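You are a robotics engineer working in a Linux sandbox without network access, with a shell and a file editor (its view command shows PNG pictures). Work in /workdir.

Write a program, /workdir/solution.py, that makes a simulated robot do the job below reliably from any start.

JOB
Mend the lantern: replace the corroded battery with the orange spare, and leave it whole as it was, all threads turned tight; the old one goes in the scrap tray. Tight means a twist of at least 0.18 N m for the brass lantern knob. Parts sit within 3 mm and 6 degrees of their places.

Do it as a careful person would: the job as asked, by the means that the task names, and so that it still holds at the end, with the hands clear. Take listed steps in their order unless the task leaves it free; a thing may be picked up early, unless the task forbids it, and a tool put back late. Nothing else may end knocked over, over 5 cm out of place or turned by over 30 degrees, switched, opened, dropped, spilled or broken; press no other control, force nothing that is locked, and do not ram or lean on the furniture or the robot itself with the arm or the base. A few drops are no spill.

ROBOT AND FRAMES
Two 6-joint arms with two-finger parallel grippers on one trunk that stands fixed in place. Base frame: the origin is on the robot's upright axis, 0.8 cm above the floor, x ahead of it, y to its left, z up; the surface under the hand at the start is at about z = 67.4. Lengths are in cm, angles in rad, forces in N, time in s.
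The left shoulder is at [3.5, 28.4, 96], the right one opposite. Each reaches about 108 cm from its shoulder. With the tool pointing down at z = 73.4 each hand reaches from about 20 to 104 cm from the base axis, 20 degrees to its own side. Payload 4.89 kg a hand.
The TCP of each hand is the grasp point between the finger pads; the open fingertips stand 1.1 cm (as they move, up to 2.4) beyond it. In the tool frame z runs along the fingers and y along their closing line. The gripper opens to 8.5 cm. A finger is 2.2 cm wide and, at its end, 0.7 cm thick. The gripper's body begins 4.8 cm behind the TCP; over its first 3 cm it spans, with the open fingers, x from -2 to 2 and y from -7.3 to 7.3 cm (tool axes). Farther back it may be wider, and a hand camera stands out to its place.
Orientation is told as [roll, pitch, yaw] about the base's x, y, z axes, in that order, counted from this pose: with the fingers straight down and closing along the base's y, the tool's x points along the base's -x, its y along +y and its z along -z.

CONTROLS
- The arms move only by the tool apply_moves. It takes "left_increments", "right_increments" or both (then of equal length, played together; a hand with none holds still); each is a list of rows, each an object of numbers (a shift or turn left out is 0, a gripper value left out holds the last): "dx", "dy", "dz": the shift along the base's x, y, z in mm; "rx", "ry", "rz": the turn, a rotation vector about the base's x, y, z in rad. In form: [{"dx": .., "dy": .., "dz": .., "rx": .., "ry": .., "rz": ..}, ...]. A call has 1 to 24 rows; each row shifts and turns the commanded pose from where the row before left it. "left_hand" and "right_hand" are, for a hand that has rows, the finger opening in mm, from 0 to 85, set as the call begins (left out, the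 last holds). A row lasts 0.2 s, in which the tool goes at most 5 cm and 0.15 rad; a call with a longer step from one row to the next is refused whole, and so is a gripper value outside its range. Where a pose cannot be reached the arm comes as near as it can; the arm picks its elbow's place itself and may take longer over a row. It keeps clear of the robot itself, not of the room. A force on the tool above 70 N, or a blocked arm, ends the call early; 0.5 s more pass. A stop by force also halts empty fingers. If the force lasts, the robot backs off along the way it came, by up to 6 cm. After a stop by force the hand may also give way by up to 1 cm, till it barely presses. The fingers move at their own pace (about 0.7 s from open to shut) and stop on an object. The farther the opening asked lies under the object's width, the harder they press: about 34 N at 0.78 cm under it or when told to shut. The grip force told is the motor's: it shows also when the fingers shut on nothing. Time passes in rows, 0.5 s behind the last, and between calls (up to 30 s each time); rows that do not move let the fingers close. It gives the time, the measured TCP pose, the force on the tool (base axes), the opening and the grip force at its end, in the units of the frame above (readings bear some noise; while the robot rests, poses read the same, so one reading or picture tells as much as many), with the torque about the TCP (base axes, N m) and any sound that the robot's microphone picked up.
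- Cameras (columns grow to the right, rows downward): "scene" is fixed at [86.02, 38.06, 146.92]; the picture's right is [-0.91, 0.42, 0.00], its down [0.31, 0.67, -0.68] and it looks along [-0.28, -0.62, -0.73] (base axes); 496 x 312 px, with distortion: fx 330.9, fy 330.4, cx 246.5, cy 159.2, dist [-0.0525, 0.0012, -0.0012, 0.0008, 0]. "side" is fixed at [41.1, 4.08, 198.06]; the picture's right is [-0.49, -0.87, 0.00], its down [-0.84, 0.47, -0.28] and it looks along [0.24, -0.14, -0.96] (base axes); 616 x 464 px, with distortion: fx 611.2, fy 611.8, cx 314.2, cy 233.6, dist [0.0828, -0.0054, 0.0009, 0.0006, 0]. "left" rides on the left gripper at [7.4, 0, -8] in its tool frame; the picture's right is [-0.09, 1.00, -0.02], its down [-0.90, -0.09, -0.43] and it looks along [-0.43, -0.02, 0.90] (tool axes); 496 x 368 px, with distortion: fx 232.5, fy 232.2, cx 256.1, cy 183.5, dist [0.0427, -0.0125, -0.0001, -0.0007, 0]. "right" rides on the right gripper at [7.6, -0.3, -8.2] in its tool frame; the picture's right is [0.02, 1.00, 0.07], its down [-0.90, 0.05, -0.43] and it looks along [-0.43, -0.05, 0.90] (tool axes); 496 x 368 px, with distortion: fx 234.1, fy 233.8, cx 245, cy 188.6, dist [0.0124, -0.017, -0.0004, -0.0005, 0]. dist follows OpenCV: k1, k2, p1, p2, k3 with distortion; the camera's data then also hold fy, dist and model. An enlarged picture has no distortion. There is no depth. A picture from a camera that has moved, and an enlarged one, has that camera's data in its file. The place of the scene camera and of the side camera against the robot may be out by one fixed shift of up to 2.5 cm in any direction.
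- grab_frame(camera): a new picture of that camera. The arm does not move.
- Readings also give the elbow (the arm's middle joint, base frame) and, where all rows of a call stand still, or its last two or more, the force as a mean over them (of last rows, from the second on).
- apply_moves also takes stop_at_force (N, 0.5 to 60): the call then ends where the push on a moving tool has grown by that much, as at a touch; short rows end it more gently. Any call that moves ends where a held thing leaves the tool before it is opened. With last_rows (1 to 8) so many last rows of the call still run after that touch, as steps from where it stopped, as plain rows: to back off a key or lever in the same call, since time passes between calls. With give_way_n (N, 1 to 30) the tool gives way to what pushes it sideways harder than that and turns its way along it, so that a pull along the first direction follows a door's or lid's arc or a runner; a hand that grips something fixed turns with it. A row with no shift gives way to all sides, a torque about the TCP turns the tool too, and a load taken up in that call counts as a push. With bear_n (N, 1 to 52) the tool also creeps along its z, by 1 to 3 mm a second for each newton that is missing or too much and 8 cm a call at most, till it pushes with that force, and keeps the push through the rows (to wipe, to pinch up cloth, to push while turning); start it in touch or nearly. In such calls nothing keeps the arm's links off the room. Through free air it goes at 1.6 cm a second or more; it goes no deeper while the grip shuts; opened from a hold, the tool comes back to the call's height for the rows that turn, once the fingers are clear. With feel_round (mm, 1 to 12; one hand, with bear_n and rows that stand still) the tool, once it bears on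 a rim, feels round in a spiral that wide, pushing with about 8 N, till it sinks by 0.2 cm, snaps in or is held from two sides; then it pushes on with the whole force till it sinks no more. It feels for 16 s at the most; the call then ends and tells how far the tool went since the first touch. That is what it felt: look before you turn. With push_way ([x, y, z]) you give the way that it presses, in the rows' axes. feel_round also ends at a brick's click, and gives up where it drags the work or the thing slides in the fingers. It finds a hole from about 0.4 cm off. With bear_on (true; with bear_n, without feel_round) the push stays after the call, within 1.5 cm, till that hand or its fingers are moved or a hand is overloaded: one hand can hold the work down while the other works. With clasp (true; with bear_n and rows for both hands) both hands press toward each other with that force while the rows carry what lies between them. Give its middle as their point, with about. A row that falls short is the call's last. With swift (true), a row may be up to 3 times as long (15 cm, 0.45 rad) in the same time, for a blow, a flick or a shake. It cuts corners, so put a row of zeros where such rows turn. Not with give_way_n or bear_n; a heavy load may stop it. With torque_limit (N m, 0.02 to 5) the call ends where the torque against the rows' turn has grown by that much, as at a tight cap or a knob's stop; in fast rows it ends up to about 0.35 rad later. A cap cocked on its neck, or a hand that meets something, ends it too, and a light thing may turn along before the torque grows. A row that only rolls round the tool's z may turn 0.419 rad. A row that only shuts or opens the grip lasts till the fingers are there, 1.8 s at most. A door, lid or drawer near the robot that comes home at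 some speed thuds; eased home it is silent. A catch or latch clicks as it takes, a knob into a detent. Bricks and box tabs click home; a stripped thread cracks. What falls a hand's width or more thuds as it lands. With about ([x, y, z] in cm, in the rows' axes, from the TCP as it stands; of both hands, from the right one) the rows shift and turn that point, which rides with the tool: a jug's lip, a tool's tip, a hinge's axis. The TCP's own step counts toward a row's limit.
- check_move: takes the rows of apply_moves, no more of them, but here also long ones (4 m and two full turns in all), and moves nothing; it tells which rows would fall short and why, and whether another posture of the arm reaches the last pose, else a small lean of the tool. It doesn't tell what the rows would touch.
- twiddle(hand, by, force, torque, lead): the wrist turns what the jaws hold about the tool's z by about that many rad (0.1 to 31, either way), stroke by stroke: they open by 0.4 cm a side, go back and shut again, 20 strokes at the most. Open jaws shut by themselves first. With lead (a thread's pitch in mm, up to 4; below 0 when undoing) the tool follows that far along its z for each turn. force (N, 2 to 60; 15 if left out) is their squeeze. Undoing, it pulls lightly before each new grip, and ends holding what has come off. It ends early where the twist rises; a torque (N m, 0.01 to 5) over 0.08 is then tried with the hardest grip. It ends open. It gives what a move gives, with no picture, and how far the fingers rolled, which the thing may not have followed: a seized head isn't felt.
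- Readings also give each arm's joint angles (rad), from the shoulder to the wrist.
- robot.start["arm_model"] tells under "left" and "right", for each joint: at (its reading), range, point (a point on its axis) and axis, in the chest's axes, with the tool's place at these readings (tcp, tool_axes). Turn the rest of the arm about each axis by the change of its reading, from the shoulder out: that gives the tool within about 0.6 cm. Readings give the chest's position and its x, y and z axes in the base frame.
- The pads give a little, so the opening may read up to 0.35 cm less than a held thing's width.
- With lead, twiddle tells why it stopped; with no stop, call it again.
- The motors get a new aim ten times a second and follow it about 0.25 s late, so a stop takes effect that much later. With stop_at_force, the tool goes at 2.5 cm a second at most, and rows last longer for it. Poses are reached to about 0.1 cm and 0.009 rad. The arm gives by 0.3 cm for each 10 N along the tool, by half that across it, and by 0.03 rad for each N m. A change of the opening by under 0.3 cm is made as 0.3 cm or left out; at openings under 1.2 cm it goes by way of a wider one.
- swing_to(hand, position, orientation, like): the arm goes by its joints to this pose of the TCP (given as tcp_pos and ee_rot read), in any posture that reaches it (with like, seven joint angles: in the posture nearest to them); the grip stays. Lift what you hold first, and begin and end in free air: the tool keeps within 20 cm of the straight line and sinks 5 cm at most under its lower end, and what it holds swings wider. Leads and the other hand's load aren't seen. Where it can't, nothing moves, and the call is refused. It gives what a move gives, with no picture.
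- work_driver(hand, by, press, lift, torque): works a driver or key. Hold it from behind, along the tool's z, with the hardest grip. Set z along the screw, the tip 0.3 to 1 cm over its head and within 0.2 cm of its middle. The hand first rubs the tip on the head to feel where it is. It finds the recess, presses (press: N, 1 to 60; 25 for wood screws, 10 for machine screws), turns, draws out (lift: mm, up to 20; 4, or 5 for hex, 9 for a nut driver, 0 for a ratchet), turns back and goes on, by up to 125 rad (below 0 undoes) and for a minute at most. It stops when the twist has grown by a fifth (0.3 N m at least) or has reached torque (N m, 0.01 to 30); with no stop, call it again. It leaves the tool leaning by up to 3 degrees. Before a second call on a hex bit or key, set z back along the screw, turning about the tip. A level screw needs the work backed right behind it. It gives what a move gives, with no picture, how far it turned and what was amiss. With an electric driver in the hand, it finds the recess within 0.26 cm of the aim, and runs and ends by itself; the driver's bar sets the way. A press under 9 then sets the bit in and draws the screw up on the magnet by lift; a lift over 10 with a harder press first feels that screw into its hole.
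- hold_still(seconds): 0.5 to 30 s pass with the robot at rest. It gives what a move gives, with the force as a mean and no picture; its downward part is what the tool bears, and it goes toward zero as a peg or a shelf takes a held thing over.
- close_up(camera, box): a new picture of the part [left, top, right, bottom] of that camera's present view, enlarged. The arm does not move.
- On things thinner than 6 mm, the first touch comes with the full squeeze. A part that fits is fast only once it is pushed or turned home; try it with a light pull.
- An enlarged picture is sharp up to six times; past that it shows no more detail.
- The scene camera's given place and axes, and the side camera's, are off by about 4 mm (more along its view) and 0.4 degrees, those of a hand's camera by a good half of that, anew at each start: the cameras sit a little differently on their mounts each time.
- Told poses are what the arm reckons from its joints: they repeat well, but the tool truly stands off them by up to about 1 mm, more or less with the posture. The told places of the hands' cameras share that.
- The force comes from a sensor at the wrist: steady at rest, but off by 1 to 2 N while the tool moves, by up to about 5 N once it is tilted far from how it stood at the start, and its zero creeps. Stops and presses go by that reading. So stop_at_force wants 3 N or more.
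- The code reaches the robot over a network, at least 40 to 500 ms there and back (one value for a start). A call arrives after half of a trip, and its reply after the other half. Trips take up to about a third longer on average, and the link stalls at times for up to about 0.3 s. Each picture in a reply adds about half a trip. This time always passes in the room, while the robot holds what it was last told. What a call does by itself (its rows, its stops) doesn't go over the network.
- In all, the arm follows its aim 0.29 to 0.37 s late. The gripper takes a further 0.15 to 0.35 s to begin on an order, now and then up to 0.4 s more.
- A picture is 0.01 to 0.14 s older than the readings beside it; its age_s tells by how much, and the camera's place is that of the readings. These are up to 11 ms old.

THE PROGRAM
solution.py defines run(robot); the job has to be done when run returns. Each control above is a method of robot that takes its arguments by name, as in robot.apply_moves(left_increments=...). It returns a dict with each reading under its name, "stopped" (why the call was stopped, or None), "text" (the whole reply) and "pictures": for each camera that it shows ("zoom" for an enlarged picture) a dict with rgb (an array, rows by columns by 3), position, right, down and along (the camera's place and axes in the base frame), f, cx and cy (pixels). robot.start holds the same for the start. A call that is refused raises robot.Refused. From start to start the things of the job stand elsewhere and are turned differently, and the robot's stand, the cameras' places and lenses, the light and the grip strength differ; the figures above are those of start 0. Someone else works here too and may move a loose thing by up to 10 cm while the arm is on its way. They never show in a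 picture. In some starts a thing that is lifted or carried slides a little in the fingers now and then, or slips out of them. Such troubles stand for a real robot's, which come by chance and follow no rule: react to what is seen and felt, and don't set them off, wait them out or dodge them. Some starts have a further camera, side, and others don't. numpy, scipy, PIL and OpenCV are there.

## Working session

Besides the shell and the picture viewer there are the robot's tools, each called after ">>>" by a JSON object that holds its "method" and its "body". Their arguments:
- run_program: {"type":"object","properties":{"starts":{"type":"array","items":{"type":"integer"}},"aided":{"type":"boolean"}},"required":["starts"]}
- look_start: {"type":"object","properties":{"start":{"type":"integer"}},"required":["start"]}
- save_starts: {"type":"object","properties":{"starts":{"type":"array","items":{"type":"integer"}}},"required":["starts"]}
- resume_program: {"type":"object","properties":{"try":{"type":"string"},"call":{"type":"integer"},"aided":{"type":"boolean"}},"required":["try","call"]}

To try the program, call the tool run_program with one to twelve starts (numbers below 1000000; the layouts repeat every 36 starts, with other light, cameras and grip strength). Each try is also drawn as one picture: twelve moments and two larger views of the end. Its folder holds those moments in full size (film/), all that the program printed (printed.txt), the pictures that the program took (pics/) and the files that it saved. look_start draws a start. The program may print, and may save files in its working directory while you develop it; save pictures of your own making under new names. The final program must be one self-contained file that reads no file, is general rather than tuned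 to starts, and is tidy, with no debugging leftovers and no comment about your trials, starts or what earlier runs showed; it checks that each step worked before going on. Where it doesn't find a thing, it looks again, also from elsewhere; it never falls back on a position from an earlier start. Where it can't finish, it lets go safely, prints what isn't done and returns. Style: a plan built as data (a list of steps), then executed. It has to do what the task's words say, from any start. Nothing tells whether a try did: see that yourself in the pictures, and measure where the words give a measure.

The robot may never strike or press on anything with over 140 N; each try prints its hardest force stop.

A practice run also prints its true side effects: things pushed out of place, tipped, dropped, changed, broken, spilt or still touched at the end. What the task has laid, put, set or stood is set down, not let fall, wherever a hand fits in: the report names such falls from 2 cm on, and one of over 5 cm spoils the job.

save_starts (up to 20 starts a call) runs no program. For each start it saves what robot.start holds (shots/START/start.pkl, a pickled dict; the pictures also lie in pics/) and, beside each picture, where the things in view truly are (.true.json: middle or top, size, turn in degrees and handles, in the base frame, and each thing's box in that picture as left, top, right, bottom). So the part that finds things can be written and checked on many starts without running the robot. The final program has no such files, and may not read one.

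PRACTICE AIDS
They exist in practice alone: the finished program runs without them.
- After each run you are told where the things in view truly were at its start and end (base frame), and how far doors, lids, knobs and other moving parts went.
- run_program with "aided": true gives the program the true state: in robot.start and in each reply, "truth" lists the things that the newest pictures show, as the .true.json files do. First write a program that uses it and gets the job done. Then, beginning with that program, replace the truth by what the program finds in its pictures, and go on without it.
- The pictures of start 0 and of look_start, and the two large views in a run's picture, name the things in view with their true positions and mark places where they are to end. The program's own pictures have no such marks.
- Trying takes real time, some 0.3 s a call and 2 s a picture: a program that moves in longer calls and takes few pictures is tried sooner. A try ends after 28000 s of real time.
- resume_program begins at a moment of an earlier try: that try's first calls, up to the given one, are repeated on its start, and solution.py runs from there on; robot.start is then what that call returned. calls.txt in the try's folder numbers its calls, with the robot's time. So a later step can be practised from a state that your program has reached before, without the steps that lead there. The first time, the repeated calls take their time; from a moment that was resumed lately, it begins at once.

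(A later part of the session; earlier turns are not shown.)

```bash
cd /workdir && ls && cat build.sh && wc -l core.py vision.py job.py
```

```text
aided.py
audit.py
body.py
build.sh
core.py
core_v1.py
core_v2.py
core_v3.py
core_v4.py
core_v6.py
data.py
data2.py
dev.py
e1.py
e2.py
e3.py
ed.py
exp1.py
exp2.py
gam.py
inj.py
inj2.py
inj3.py
inj4.py
inj5.py
job.py
job_v1.py
job_v2.py
job_v3.py
job_v4.py
job_v5.py
job_v6.py
kn.py
lg.py
lib0.py
marg.py
mkstart.py
mont.py
oldviews.pk
pics
pl1.py
reach.py
runs
sh.py
shots
solution.py
solution_031.py
solution_041.py
solution_042.py
start0
summ.py
sv.py
t1.py
t10.py
t11.py
t12.py
t13.py
t14.py
t15.py
t16.py
t17.py
t18.py
t19.py
t2.py
t20.py
t3.py
t4.py
t5.py
t6.py
t7.py
t8.py
t9.py
t_cal.py
t_edge.py
t_flip.py
t_flip2.py
t_g.py
t_h.pk
t_h.py
t_j.py
t_k.py
t_m.py
t_p.py
t_room.py
t_s.py
tl.py
v
view0.py
vision.py
vision_v1.py
vision_v2.py
vision_v3.py
vision_v4.py
vision_v6.py
yw.py
#!/bin/sh
cd /workdir; cat core.py vision.py job.py "$@" > solution.py; python3 -c "import solution" && wc -l solution.py
  284 core.py
  383 vision.py
  912 job.py
 1579 total
042 clean unaided (324-334,345): 11/12, last ten 9/10 (criterion met by solution_042.py); 333: 'fingers missed the knob' x2 in screw_down, knob on rod deemed unseated
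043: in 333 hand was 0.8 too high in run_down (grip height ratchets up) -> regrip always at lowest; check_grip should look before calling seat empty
```

```bash
cd /workdir && cat job.py
```

```text
# ---------------------------------------------------------------- the lantern's build
# These are proportions: the lantern's true width and height are measured, and scale them.

FOOT = [Drum(4.5, 0.0, 0.85)]
STEM = [Drum(0.8, 0.0, 10.8)]
SOCKET = [Drum(0.845, -0.4, 1.67)]
POLE = Drum(0.25, 4.9, 4.9)
CELL_HEAD = [Drum(0.63, 1.67, 4.75), POLE]
GREY_CELL = [Drum(0.63, 0.0, 4.75, hue="grey"), POLE]
ORANGE_CELL = [Drum(0.63, 0.0, 3.85, hue="orange"), Drum(0.63, 3.85, 4.75), POLE]
GLOBE = [Drum(2.5, 0.0, 6.8, clear=True), Drum(2.3, 0.0, 6.8, clear=True)]
HOOD = [Drum(2.6, 0.54, 2.1), Drum(2.38, 2.1, 2.1), Drum(1.15, 2.1, 2.1), Drum(0.31, 2.1, 2.1)]
KNOB = [Drum(1.08, 0.0, 1.34, dome=0.42)]
LANTERN = FOOT + [drum.raised(7.6) for drum in HOOD[:2]] + [drum.raised(9.8) for drum in KNOB]
HOOD_TOP = 9.7
SOCKET_OFFSET = 1.22
HOLDER_PLATE = 1.2


@dataclass(eq=False)
class Part:
    """A piece that comes off the lantern or goes onto it."""
    name: str
    drums: list
    grip: float        # how far below its top the fingertips take it
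    seat: float        # the height of its underside when it is set on the lantern
    entry: float       # how far it sinks from where it meets the lantern to its seat
    sure: float        # the likeness from which it counts as seen
    seated: bool = True
    doubted: bool = False
    vain_searches: int = 0
    body: Body = None
    seat_yaw: float = None
    rest_yaw: float = None
    bad_yaws: list = field(default_factory=list)

    @property
    def is_cell(self):
        return POLE in self.drums

    @property
    def ends(self):
        """The tilts and turns in which it may stand, leaving out upside down where that makes no difference."""
        return [(0.0, 0.0)] + [(np.pi, 0.0)] * (self.drums not in (GLOBE, GREY_CELL))

    @property
    def sides(self):
        """The tilts and turns in which it may lie."""
        return [(np.pi / 2, turn) for turn in np.arange(0, np.pi * len(self.ends), 0.17)]

    def grip_point(self, yaw, lean):
        """The TCP at which a tool in this attitude holds the part."""
        body, fingers = self.body, attitude(yaw, lean)[:, 2]
        above_middle = max(body.height / 2 - self.grip * body.scale[2] + 0.8, 0.48 if body.is_lying else 0.2)
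        tips = body.middle + above_middle * (body.axis if body.axis[2] > -0.5 else UP) + 0.8 * fingers
        tips[2] = max(tips[2], body.underside[2] + 0.2 + 1.1 * abs(np.sin(lean)))
        return tips - tip_reach(2 * body.radius) * fingers


# ---------------------------------------------------------------- the work

WORKPLACE = np.array([75.0, 3.0, 68.0])
WORKPLACE_REACH = (39.0, 68.0)
LOOKOUT = np.array([62.0, 3.0, 110.0])
OPEN_DEPTH = 15.0
WORK_DEPTH = 22.5
REACHING_LEAN = 0.35
RIGHTING_LEAN = 0.5
STEADYING_LEAN = 0.8
STEEPEST_LEAN = 1.2
SQUEEZE = 0.8
ROUND_KNOB = 3.3
STROKE = 2.78
TWIST_BINDING = 0.07
TWIST_ENOUGH = 0.23
TWIST_AIM = 0.33


class Job:
    """What is known of the workplace, and the handgrips of the repair."""

    def __init__(self, robot):
        readings = dict(robot.start)
        self.arms = [Arm(robot, side, readings) for side in ("left", "right")]
        self.arm = self.worker = self.helper = None
        self.parts = {part.name: part for part in (
            Part("knob", KNOB, grip=1.45, seat=10.25, entry=0.75, sure=0.33),
            Part("hood", HOOD, grip=1.35, seat=7.6, entry=3.4, sure=0.28),
            Part("globe", GLOBE, grip=2.5, seat=1.4, entry=0.8, sure=0.16),
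            Part("old battery", GREY_CELL, grip=2.3, seat=2.6, entry=1.67, sure=0.24),
            Part("spare", ORANGE_CELL, grip=2.3, seat=2.6, entry=1.67, sure=0.24, seated=False))}
        self.held = self.hold = None
        self.views = []
        self.table = self.lantern = self.portrait = self.home = self.socket = self.tray = self.relay = None
        self.bad_spots = []

    # ------------------------------------------------------------ moving about

    @property
    def travel_height(self):
        """The TCP's height at which the fingers and what they hold pass over the lantern."""
        below = max(2.4, np.linalg.norm(self.hold.base)) if self.held else 2.4
        return self.lantern.base[2] + self.lantern.height + 1.2 + below

    def travel(self, point, yaw, lean=0.0):
        """Rises, crosses through the open air with the tool upright and ends above the point."""
        arm = self.arm
        start, goal = (at_height(end, max(end[2], self.travel_height)) for end in (arm.aim, point))
        out, over = (arm.within_reach(end, in_open_air=True) for end in (start, goal))
        rows = arm.rows_to(start, pace=1.2 if self.held else 3.0) + still(1) if start[2] > arm.aim[2] else []
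        if arm.lean or apart(start, out):
            arm.play(rows + arm.rows_to(out, lean=0.0, pace=3.0))
            rows = []
        safe_roll = STROKE - 0.012 * apart(out, over)
        roll = np.clip(arm.yaw - arm.bearing(out), -safe_roll, safe_roll)
        rows += arm.rows_to(yaw=arm.bearing(out) + roll)
        rows += arm.rows_to(over, arm.bearing(over) + roll, pace=3.0)
        rows += arm.rows_to(yaw=np.clip(yaw, arm.bearing(over) - ROLL_LIMIT, arm.bearing(over) + ROLL_LIMIT))
        deep = arm.intrusion(goal, yaw, lean) > arm.open_air
        if not deep and (lean or apart(over, goal)):
            rows += arm.rows_to(goal, yaw, lean, pace=3.0)
        arm.play(rows, None if self.held or arm.opening > 8.0 else WIDE_OPEN)
        if deep:
            arm.venture(goal, yaw, lean)

    def withdraw(self, arm):
        arm.go(arm.within_reach(np.array([48.0, np.copysign(48.0, arm.base[1]), self.table.z + 32])), 0.0, 0.0)

    def stand_clear(self):
        if self.arm:
            above = self.arm.within_reach(at_height(self.arm.aim, self.travel_height), in_open_air=True)
            self.travel(above, self.arm.bearing(above))
            self.withdraw(self.arm)

    def use(self, arm):
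        if arm is not self.arm:
            self.stand_clear()
            self.arm = arm

    def loose_parts(self, but=None):
        return [part for part in self.parts.values() if part.body and not part.seated and part not in (but, self.held)]

    def standing(self, but=None):
        """The bodies on the table that a hand has to keep clear of; the lantern comes first."""
        lantern = self.lantern if self.parts["globe"].seated else replace(self.lantern, drums=STEM)
        return [lantern] + [part.body for part in self.loose_parts(but)]

    def stance(self, arm, tcp_for, leans, avoid, liked=None, yaws=None, merit=lambda yaw: 0.0):
        """The roomiest (TCP, yaw, lean) that the arm reaches, with the first lean that has any, or None."""
        bearing = arm.bearing(tcp_for(0.0, 0.0))
        liked = bearing if liked is None else liked
        yaws = liked + np.arange(-40, 41) * 0.14 if yaws is None else yaws
        for lean in leans:
            options = []
            for yaw in yaws[abs(yaws - bearing) < STROKE + 0.02]:
                point = tcp_for(yaw, lean)
                above = at_height(point, self.travel_height + (0.0 if self.held else 2.5))
                room = min([2.0] + [arm.clearance(body, point, yaw, lean) for body in avoid])
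                if room > -0.5 and min(arm.slack(point, yaw, lean), arm.slack(above, yaw, lean)) >= 0.4:
                    options.append((room + merit(yaw) - 0.3 * abs(yaw - liked), yaw))
            if options:
                yaw = max(options)[1]
                return tcp_for(yaw, lean), yaw, lean
        return None

    def free_spots(self, shared):
        """Bare spots of the table that the working hand reaches, or both hands; the handiest come first."""
        spots = self.table.grid[::3, ::3].reshape(-1, 3) * [1, 1, 0] + self.lantern.base * UP
        inset, room = (self.table.read(chart, spots) for chart in (self.table.inset, self.table.room))
        taken = [(self.lantern.base, 10.5), (self.tray, 11.0)] + [(body.middle, 8.5) for body in self.standing()]
        taken += [(spot, 7.5) for spot in self.bad_spots + ([] if shared or self.relay is None else [self.relay])]
        margin = np.min([inset - 4.5, room - 4.5] + [apart(spots, place) - gap for place, gap in taken], axis=0)
        cost = apart(spots, self.lantern.base) + 0.7 * self.table.depth(spots)
        cost -= 2.2 * inset.clip(0, 12) + 30 * margin.clip(max=0)
        for spot in spots[margin > -1.5][np.argsort(cost[margin > -1.5])]:
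            above = spot + 20 * UP
            if self.worker.slack(above) > 1.0 and (
                    not shared or self.helper.slack(above, self.helper.bearing(spot), REACHING_LEAN) > 1.0):
                yield spot

    # ------------------------------------------------------------ looking

    def look_at(self, point, size, yaw, height=0.0, shift=0.0):
        """A picture of the point from above it, or from as near as the arm gets."""
        z = max(self.travel_height, self.table.z + height)
        vantage = self.arm.within_reach(at_height(point + shift, z))
        bearing = self.arm.bearing(vantage)
        self.travel(vantage, np.clip(yaw, bearing - STROKE, bearing + STROKE))
        return self.arm.look(point, size)

    def find_table(self):
        """Finds from close to the trunk where the table's front edge runs."""
        left, right = self.arms
        left.go(np.array([38.0, 40.0, LOOKOUT[2]]), 0.0, 0.0, WIDE_OPEN)
        for x in (48.0, 56.0, 40.0):
            views = []
            for y in (-24.0, -8.0, 8.0):
                right.go(np.array([x, y, LOOKOUT[2]]), 0.0, 0.3, None if views else WIDE_OPEN)
                views.append(right.look(np.array([x + 19, y, WORKPLACE[2]]), 58.0))
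            with suppress(Trouble):
                self.chart(views)
                return
        raise Trouble("the table is not in sight")

    def chart(self, views):
        """Charts the table from these views, and fences both arms off from its back."""
        table = self.table = Table(views, WORKPLACE, WORKPLACE_REACH)
        for arm in self.arms:
            arm.inward, arm.floor = table.inward, table.z + 10.0
            arm.open_air, arm.fence = table.front + OPEN_DEPTH, table.front + WORK_DEPTH

    def survey(self):
        """Looks along the table's edge with both hands, from other stations and farther inward each time."""
        (left, right), inward, shift = self.arms, self.table.inward, len(self.views) / 2
        middle = LOOKOUT - max(self.table.depth(LOOKOUT) + 5.0, 0.0) * inward
        self.withdraw(left)
        for arm, places in ((right, (-5, -23, -41, -59)), (left, (59, 41, 23, 5))):
            for place in places:
                station = middle + (place + shift * np.sign(place)) * np.cross(UP, inward)
                off_trunk = np.r_[max(station[0], 36.0), station[1:]]
                arm.go(arm.within_reach(off_trunk, in_open_air=True), np.arctan2(inward[1], inward[0]), 0.25)
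                self.views.append(arm.look(at_height(station, WORKPLACE[2]) + (17 + shift / 2) * inward, 50 + shift))
        self.chart(self.views[-8:])
        usual = Body(LANTERN, np.zeros(3), np.array([1.0, 1.0, 0.95]))
        likeness, self.lantern = next(likely_places([usual], self.views[-8:], self.table.grid, self.table.inset > 0, 1))
        tray = self.table.find_tray(self.views)
        if likeness < 0.27 or not tray:
            raise Trouble(f"the {'lantern' if tray else 'scrap tray'} is not in sight")
        self.tray = tray[0]

    def share_out(self):
        """Gives the work to the nearer hand, and lets both hands pass freely over the lantern."""
        self.worker, self.helper = sorted(self.arms, key=lambda arm: apart(arm.base, self.lantern.base))
        self.withdraw(self.helper)
        self.arm = self.worker
        for arm in self.arms:
            arm.open_air = max(arm.open_air, arm.intrusion(self.lantern.base) + 2.5)
            arm.fence = max(arm.fence, arm.open_air)

    def follow_lantern(self, turn):
        """Looks from higher up for a lantern that is not where it was thought to be."""
        foot = replace(self.lantern, drums=FOOT)
        view = self.look_at(foot.base, 36.0, self.arm.bearing(foot.base) + turn, height=28.0)
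        likeness, foot = foot.best_near(view, 15.0)
        if likeness > 0.25:
            self.lantern.base = foot.base

    def find_foot(self, yaw):
        """Fixes the lantern's place from a look with the hand at this yaw. Gives the view."""
        for turn in (0.0, 1.5, -1.5):
            view = self.look_at(self.lantern.base + (4.0 if self.held else 5.5) * UP, 15.0, yaw)
            likeness, foot = replace(self.lantern, drums=FOOT).best_near(view, 1.5)
            if likeness > 0.28:
                self.lantern.base = fit_place([(view, foot)]).base
                return view
            self.follow_lantern(turn)
        raise Trouble("the lantern is not in sight")

    def portray(self, stations, known=lambda body: []):
        """Views of the lantern from (roll, shift, height) stations, and the lantern fitted to them with the camera."""
        arm, views = self.arm, []
        for roll, shift, height in stations:
            yaw = arm.bearing(self.lantern.base) + roll
            views.append(self.look_at(self.lantern.base + 6.0 * UP, 14.5, yaw, height, shift * heading(yaw)))
        seen = calibrate(views, self.lantern, known)
        if min(seen.best_near(view, 0.1)[0] for view in views) < 0.33:
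            arm.mount_error = np.zeros(6)
            self.follow_lantern(1.5)
            raise Trouble(f"the {arm.side} hand's views of the lantern disagree")
        return views, seen

    def measure_lantern(self):
        self.portrait = self.portray([(0, 0, 0), (0, -5, 21), (1.6, 6, 18), (-1.9, 0, 17), (-STROKE, 0, 0)])
        self.lantern = replace(self.portrait[1])

    def feel_lantern(self):
        """Touches the hood on both sides of the knob, and corrects the measures by the height felt."""
        arm, lantern = self.arm, self.lantern
        self.find_foot(arm.bearing(lantern.base) - STROKE)
        touch = lantern.base + (HOOD_TOP * lantern.scale[2] + tip_reach(ROUND_KNOB)) * UP
        arm.approach(touch + 2.0 * UP, ROUND_KNOB)
        if not arm.feel_down(touch[2] - 2.0) or arm.position[2] > touch[2] + 1.2:
            raise Trouble("the hood was not felt where it was seen")
        top = arm.position[2] - tip_reach(ROUND_KNOB)
        felt = calibrate(*self.portrait, lambda body: [100 * (body.base[2] + HOOD_TOP * body.scale[2] - top)])
        self.lantern = replace(felt, base=at_height(lantern.base, felt.base[2]))

    def gauge_helper(self):
        """Finds how the helping hand's camera sits, from its views of the lantern, whose height and size are known."""
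        self.use(self.helper)
        z, scale = self.lantern.base[2], self.lantern.scale
        self.portray([(1.7, 0, 18), (0.9, 0, 23), (-1.4, 0, 17)],
                     lambda body: np.r_[100 * (body.base[2] - z), 1000 * (body.scale - scale)])

    def find_socket(self, view, filled):
        """Finds the cell socket's offset from the lantern's axis."""
< truncated lines 299-580 >
...ace=0.25):
                return False
            if arm.position[2] < z + 0.25 or arm.position[2] > before - 0.1:
                break
        if not self.still_holding():
            raise Trouble(f"the {self.held.name} has slipped out")
        return arm.position[2] < z + slack

    def lower(self, point, yaw, lean):
        """Carries the held part over and lowers it till it touches. Tells whether that was near the point."""
        self.travel(point, yaw, lean)
        slack = self.held.grip if self.bad_spots else 1.2
        met = self.arm.feel_down(point[2] + slack + 0.3, force=8.0, pace=0.5)
        return not met and self.sink(point[2], slack)

    def set_down(self, shared=False):
        """Stands the held part on a free spot. If it is held so that it can't stand, it is laid down to be retaken."""
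        def merit(yaw):
            """Favours laying the part so that a leaning hand can retake it."""
            return 5.0 * bool(lying and self.stance(arm, lambda *tilt: spot + 3.0 * UP - heading(yaw),
                                                    [RIGHTING_LEAN + 0.1], self.standing(), yaws=np.array([yaw])))

        arm, part, lying = self.arm, self.held, abs(self.upright_lean) > STEEPEST_LEAN
        lean, shared = round(self.upright_lean + lying * np.pi / 2, 4), shared or arm is self.helper
        for spot in self.free_spots(shared):
            stance = self.stance(arm, self.resting_on(spot), [lean], self.standing(), merit=merit)
            if stance:
                break
        else:
            raise Trouble(f"there is no room for the {part.name}")
        if not self.lower(*stance):
            self.bad_spots.append(spot)
            raise Trouble(f"the {part.name} did not meet the table")
        body = self.carried(arm.position, arm.axes)
        part.body = body.resting(at_height(body.middle, spot[2]), lying * np.pi / 2, body.turn)
        part.rest_yaw = arm.yaw if not (lean or shared or lying) else None
        self.let_go()

    def recover(self):
        """After trouble, frees the hand: sets down what it holds, or notes where that was lost."""
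        if not self.arm:
            return
        self.arm.play(still(3))
        if self.held and self.still_holding():
            self.set_down()
            return
        lost = self.held
        if lost:
            place = self.carried(self.arm.position, self.arm.axes).base
            lost.body = self.hold.resting(at_height(place, self.lantern.base[2]))
        self.let_go()
        if lost and self.arm is self.worker and apart(lost.body.base, self.lantern.base) < 10.0:
            lost.seated = self.seen_seated(lost)

    def leave_off(self):
        """Lets go of what is still held where it meets something below, and takes the hands away."""
        if self.held:
            self.arm.feel_down(self.lantern.base[2] + 2.0, force=5.5, pace=0.3)
            self.let_go()
        self.stand_clear()

    # ------------------------------------------------------------ the steps of the repair

    def carry_lantern(self, goal):
        """Carries the closed lantern by its hood to the goal, just above the table."""
        arm, hood = self.arm, self.parts["hood"]
        self.locate(hood)
        yaw, way = arm.bearing(goal), at_height(goal - self.lantern.base, 0.0)
        self.grasp(hood, hood.grip_point(yaw, REACHING_LEAN), yaw, REACHING_LEAN)
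        for step in (0.9 * UP, way, -0.9 * UP):
            arm.go(arm.aim + step, pace=0.4)
        self.lantern.base = self.lantern.base + way
        self.let_go()

    def draw_near(self):
        """Brings the lantern nearer if it stands too far out for the upright tool."""
        place = self.lantern.base
        slack = self.arm.slack(place + 20 * UP)
        if slack < 1.8:
            self.home = place if self.home is None else self.home
            self.carry_lantern(place - (3.0 - slack) * heading(self.arm.bearing(place)))

    def put_back(self):
        if self.home is not None and apart(self.home, self.lantern.base) > 3.0:
            self.carry_lantern(self.home)

    def knob_grip(self):
        """The TCP at which the fingers hold the screwed-down knob and just clear the hood."""
        return self.lantern.base + (HOOD_TOP * self.lantern.scale[2] + 0.5 + tip_reach(2.2)) * UP

    def reach_knob(self, knob, roll):
        """Brings the open fingers round the knob on the rod, with the wrist rolled so far. Gives the knob's gap."""
        self.use(self.worker)
        arm = self.arm
        _, gap = self.sight_knob(arm.bearing(self.lantern.base) + roll)
        knob.body = self.seat(knob)
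        grip = self.knob_grip() + max(gap - 0.1, 0.0) * UP
        arm.approach(grip, ROUND_KNOB)
        arm.trim()
        return gap

    def unscrew(self, knob):
        """Undoes the knob stroke by stroke till a light pull lifts it; a push keeps the lantern from turning."""
        if not knob.seated:
            return
        self.reach_knob(knob, -STROKE)
        arm = self.arm
        arm.play(still(3))
        grip, first_yaw, idle = arm.aim, arm.yaw, arm.force[2]
        for stroke in range(14):
            press = 1.3 if stroke == 0 else 0.3
            arm.play(arm.rows_to(grip - press * UP) + still(1) + arm.rows_to(yaw=first_yaw + 2 * STROKE), opening=0.0)
            level = at_height(grip, arm.position[2])
            for pull in (0.25, 0.55, 0.9, 1.5):
                arm.play(arm.rows_to(level + pull * UP) + still(2))
                self.check_grip(knob)
                if arm.force[2] - idle < -3.5:
                    break
            else:
                self.note_held(knob, replace(knob.body, base=knob.body.base + (arm.position[2] - level[2]) * UP))
                return
            arm.go(level, pace=0.3)
            grip = grip + 0.04 * UP
            arm.play(arm.rows_to(yaw=first_yaw) + arm.rows_to(grip), opening=ROUND_KNOB)
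        raise Trouble("the knob does not come off")

    def put_aside(self, part):
        self.take(part)
        self.set_down()

    def sight_tray(self):
        """Looks at the tray, and round about if it has been moved. Tells whether a cell lies in it."""
        for turn, size, height in ((1.57, 24.0, 19.0), (-1.57, 44.0, 30.0), (0.0, 50.0, 34.0)):
            view = self.look_at(self.tray, size, self.arm.bearing(self.tray) + turn, height)
            found = self.table.find_tray([view])
            if found:
                self.tray = found[0]
                return found[1] > 3.2
        raise Trouble("the scrap tray is not in sight")

    def tray_stance(self):
        """The stance that rests the held cell aslant in the tray, so that it comes to lie in the middle."""
        arm, floor = self.arm, at_height(self.tray, self.lantern.base[2] + 0.35)
        outward = arm.bearing(floor) + np.copysign(STROKE - 0.05, arm.yaw - arm.bearing(floor))
        leans = [self.upright_lean - slant for slant in (0.85, 0.7, 0.55)]
        return self.stance(arm, self.resting_on(floor), leans, self.standing(), outward)

    def scrap(self, cell):
        if cell.seated or not self.sight_tray():
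            self.take(cell)
            if self.tray_stance():
                self.sight_tray()
            if not self.tray_stance():
                self.set_down(shared=True)
                self.take(cell, self.helper)
                self.sight_tray()
            stance = self.tray_stance()
            if not stance or not self.lower(*stance):
                raise Trouble("the tray's floor was not reached")
            cell.body = self.hold.resting(self.tray)
            self.let_go(gap=1.8)
            if not self.sight_tray():
                raise Trouble(f"the {cell.name} is not in the tray")
        cell.body = None

    def refit(self, part):
        """Sets the part on its seat, trying a little to each side where it doesn't sink home.

        A part that isn't seen there afterwards is felt for and fitted anew; the second time, the feel decides.
        """
        self.take(part)
        self.sight_seat(part)
        arm, seat = self.arm, self.seat(part).base
        stance = self.stance(arm, lambda *tilt: seat - attitude(*tilt) @ self.hold.base, [0.0],
                             self.standing()[1:], part.seat_yaw, self.seat_yaws(part))
        if not stance or not self.still_holding():
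            raise Trouble(f"the {part.name} is not held so that it can be fitted")
        home, entry = stance[0], part.entry * self.lantern.scale[2]
        self.travel(*stance)
        arm.approach(home + (entry + 0.9) * UP)
        for x, y in ((0, 0), (1, 0), (-1, 0), (0, 1), (0, -1), (2, 0), (-2, 0)):
            arm.go(home + attitude(arm.yaw) @ [0.15 * x, 0.15 * y, -entry - 0.9], pace=2.0)
            arm.trim(self.hold.base)
            if self.sink(home[2], slack=min(0.6 * entry, 0.5)):
                break
        else:
            raise Trouble(f"the {part.name} does not go home")
        part.seated = True
        self.let_go(gap=1.0)
        if not self.seen_seated(part):
            self.grasp(part, *stance)
            if not part.doubted:
                part.doubted = True
                self.note_held(part, self.seat(part))
                raise Trouble(f"the {part.name} does not seem to sit right")
            self.let_go(gap=1.0)

    def screw_down(self, knob):
        """Runs the knob down and tightens it. One that doesn't go down to the hood is taken off again."""
        if not knob.seated:
            self.refit(knob)
        twist = 0.0
        for _ in range(4):
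            if twist < 2 * TWIST_BINDING:
                self.run_down(knob)
            down = self.sight_knob(self.arm.bearing(self.lantern.base) + STROKE)[1] < 0.3
            if down:
                with suppress(Slip), self.foot_held():
                    twist = self.tighten(knob)
            if twist > TWIST_ENOUGH:
                print(f"The knob is tightened to {twist:.2f} N m.")
                return
        if not down:
            self.unscrew(knob)
        raise Trouble("the knob does not get tight")

    def run_down(self, knob):
        """Turns the knob on, stroke by stroke, till it begins to bind; a push keeps the lantern from turning."""
        self.reach_knob(knob, STROKE)
        arm, lowest = self.arm, self.knob_grip()
        first_yaw = arm.yaw
        for _ in range(11):
            arm.go(arm.aim - 0.6 * UP, opening=0.0)
            self.check_grip(knob)
            binds = arm.play(arm.rows_to(yaw=first_yaw - 2 * STROKE, turn_pace=0.117), torque_limit=TWIST_BINDING)
            arm.go(at_height(lowest, arm.position[2]))
            grip = at_height(lowest, max(arm.position[2], lowest[2]))
            arm.play(arm.rows_to(grip) + arm.rows_to(yaw=first_yaw), opening=ROUND_KNOB)
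            if binds:
                return

    @contextmanager
    def foot_held(self):
        """The helping hand presses the lantern's foot onto the table, with a finger on each side of the globe."""
        arm, lantern = self.helper, self.lantern
        yaw, opening = arm.bearing(lantern.base), 2 * self.seat(self.parts["globe"]).radius + 1.3
        contact = lantern.base + 1.05 * UP - 2.1 * heading(yaw)
        point = contact - attitude(yaw, STEADYING_LEAN) @ [1.1, 0.0, tip_reach(opening)]
        before = point + 5.0 * UP - 9.0 * heading(yaw)
        try:
            arm.go(before, yaw, STEADYING_LEAN, opening)
            arm.approach(point + 0.8 * UP)
            if not arm.feel_down(point[2] - 1.0, force=6.0):
                raise Trouble("the helping hand did not feel the foot")
            arm.go(arm.aim - 1.1 * UP, pace=0.3)
            yield
        finally:
            arm.ease_off()
            arm.go(before, pace=2.0)
            self.withdraw(arm)

    def tighten(self, knob):
        """Turns the knob on in small steps, till it is tight or the pads slip. Gives the greatest twist read."""
        self.reach_knob(knob, STROKE)
        arm, idle, twist = self.arm, [], 0.0
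        for _ in range(3):
            arm.play(still(2))
            idle.append(arm.twist)
        arm.grip(0.0)
        self.check_grip(knob)
        with suppress(Slip):
            for _ in range(22):
                arm.go(yaw=arm.yaw - 0.08)
                reading = arm.twist - np.mean(idle)
                twist = max(twist, reading)
                if twist > TWIST_AIM or twist > max(TWIST_ENOUGH, reading) + 0.06:
                    break
        self.let_go()
        return twist

    def inspect(self):
        """Looks whether the lantern is whole and the old battery still lies in the tray."""
        view = self.find_foot(self.arm.bearing(self.lantern.base))
        if self.lantern.best_near(view, 0.2)[0] < 0.35:
            raise Trouble("the lantern does not look whole")
        if not self.sight_tray():
            raise Trouble("the old battery is not seen in the tray")


# ---------------------------------------------------------------- the plan

PLAN = [
    ("find the table", Job.find_table, None),
    ("find the lantern and the tray", Job.survey, None),
    ("share out the work between the hands", Job.share_out, None),
    ("measure the lantern", Job.measure_lantern, None),
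    ("bring the lantern within reach", Job.draw_near, None),
    ("feel the lantern's height", Job.feel_lantern, None),
    ("gauge the helping hand's camera", Job.gauge_helper, None),
    ("find the spare", Job.find_spare, None),
    ("unscrew the knob", Job.unscrew, "knob"),
    ("put the knob aside", Job.put_aside, "knob"),
    ("put the hood aside", Job.put_aside, "hood"),
    ("put the globe aside", Job.put_aside, "globe"),
    ("lay the old battery in the scrap tray", Job.scrap, "old battery"),
    ("put the spare in", Job.refit, "spare"),
    ("put the globe back", Job.refit, "globe"),
    ("put the hood back", Job.refit, "hood"),
    ("set the knob on the rod", Job.refit, "knob"),
    ("screw the knob tight", Job.screw_down, "knob"),
    ("stand the lantern where it was", Job.put_back, None),
    ("look the work over", Job.inspect, None),
    ("take the hands away", Job.stand_clear, None),
]
TRIES = 4


def attempt(action, on_trouble):
    """Tries an action a few times. Tells whether it worked in the end."""
    for _ in range(TRIES):
        try:
            action()
            return True
        except (Trouble, ValueError) as trouble:
            print(f"Trouble: {trouble}")
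            if not on_trouble():
                break
    return False


def run(robot):
    job = Job(robot)

    def free_hand():
        return attempt(job.recover, lambda: True)

    for number, (_, step, name) in enumerate(PLAN):
        arguments = [job.parts[name]] if name else []
        if not attempt(lambda: step(job, *arguments), free_hand):
            attempt(job.leave_off, lambda: True)
            print("Not done: " + "; ".join(what for what, _, _ in PLAN[number:]) + ".")
            return
    print("The lantern is mended.")
```

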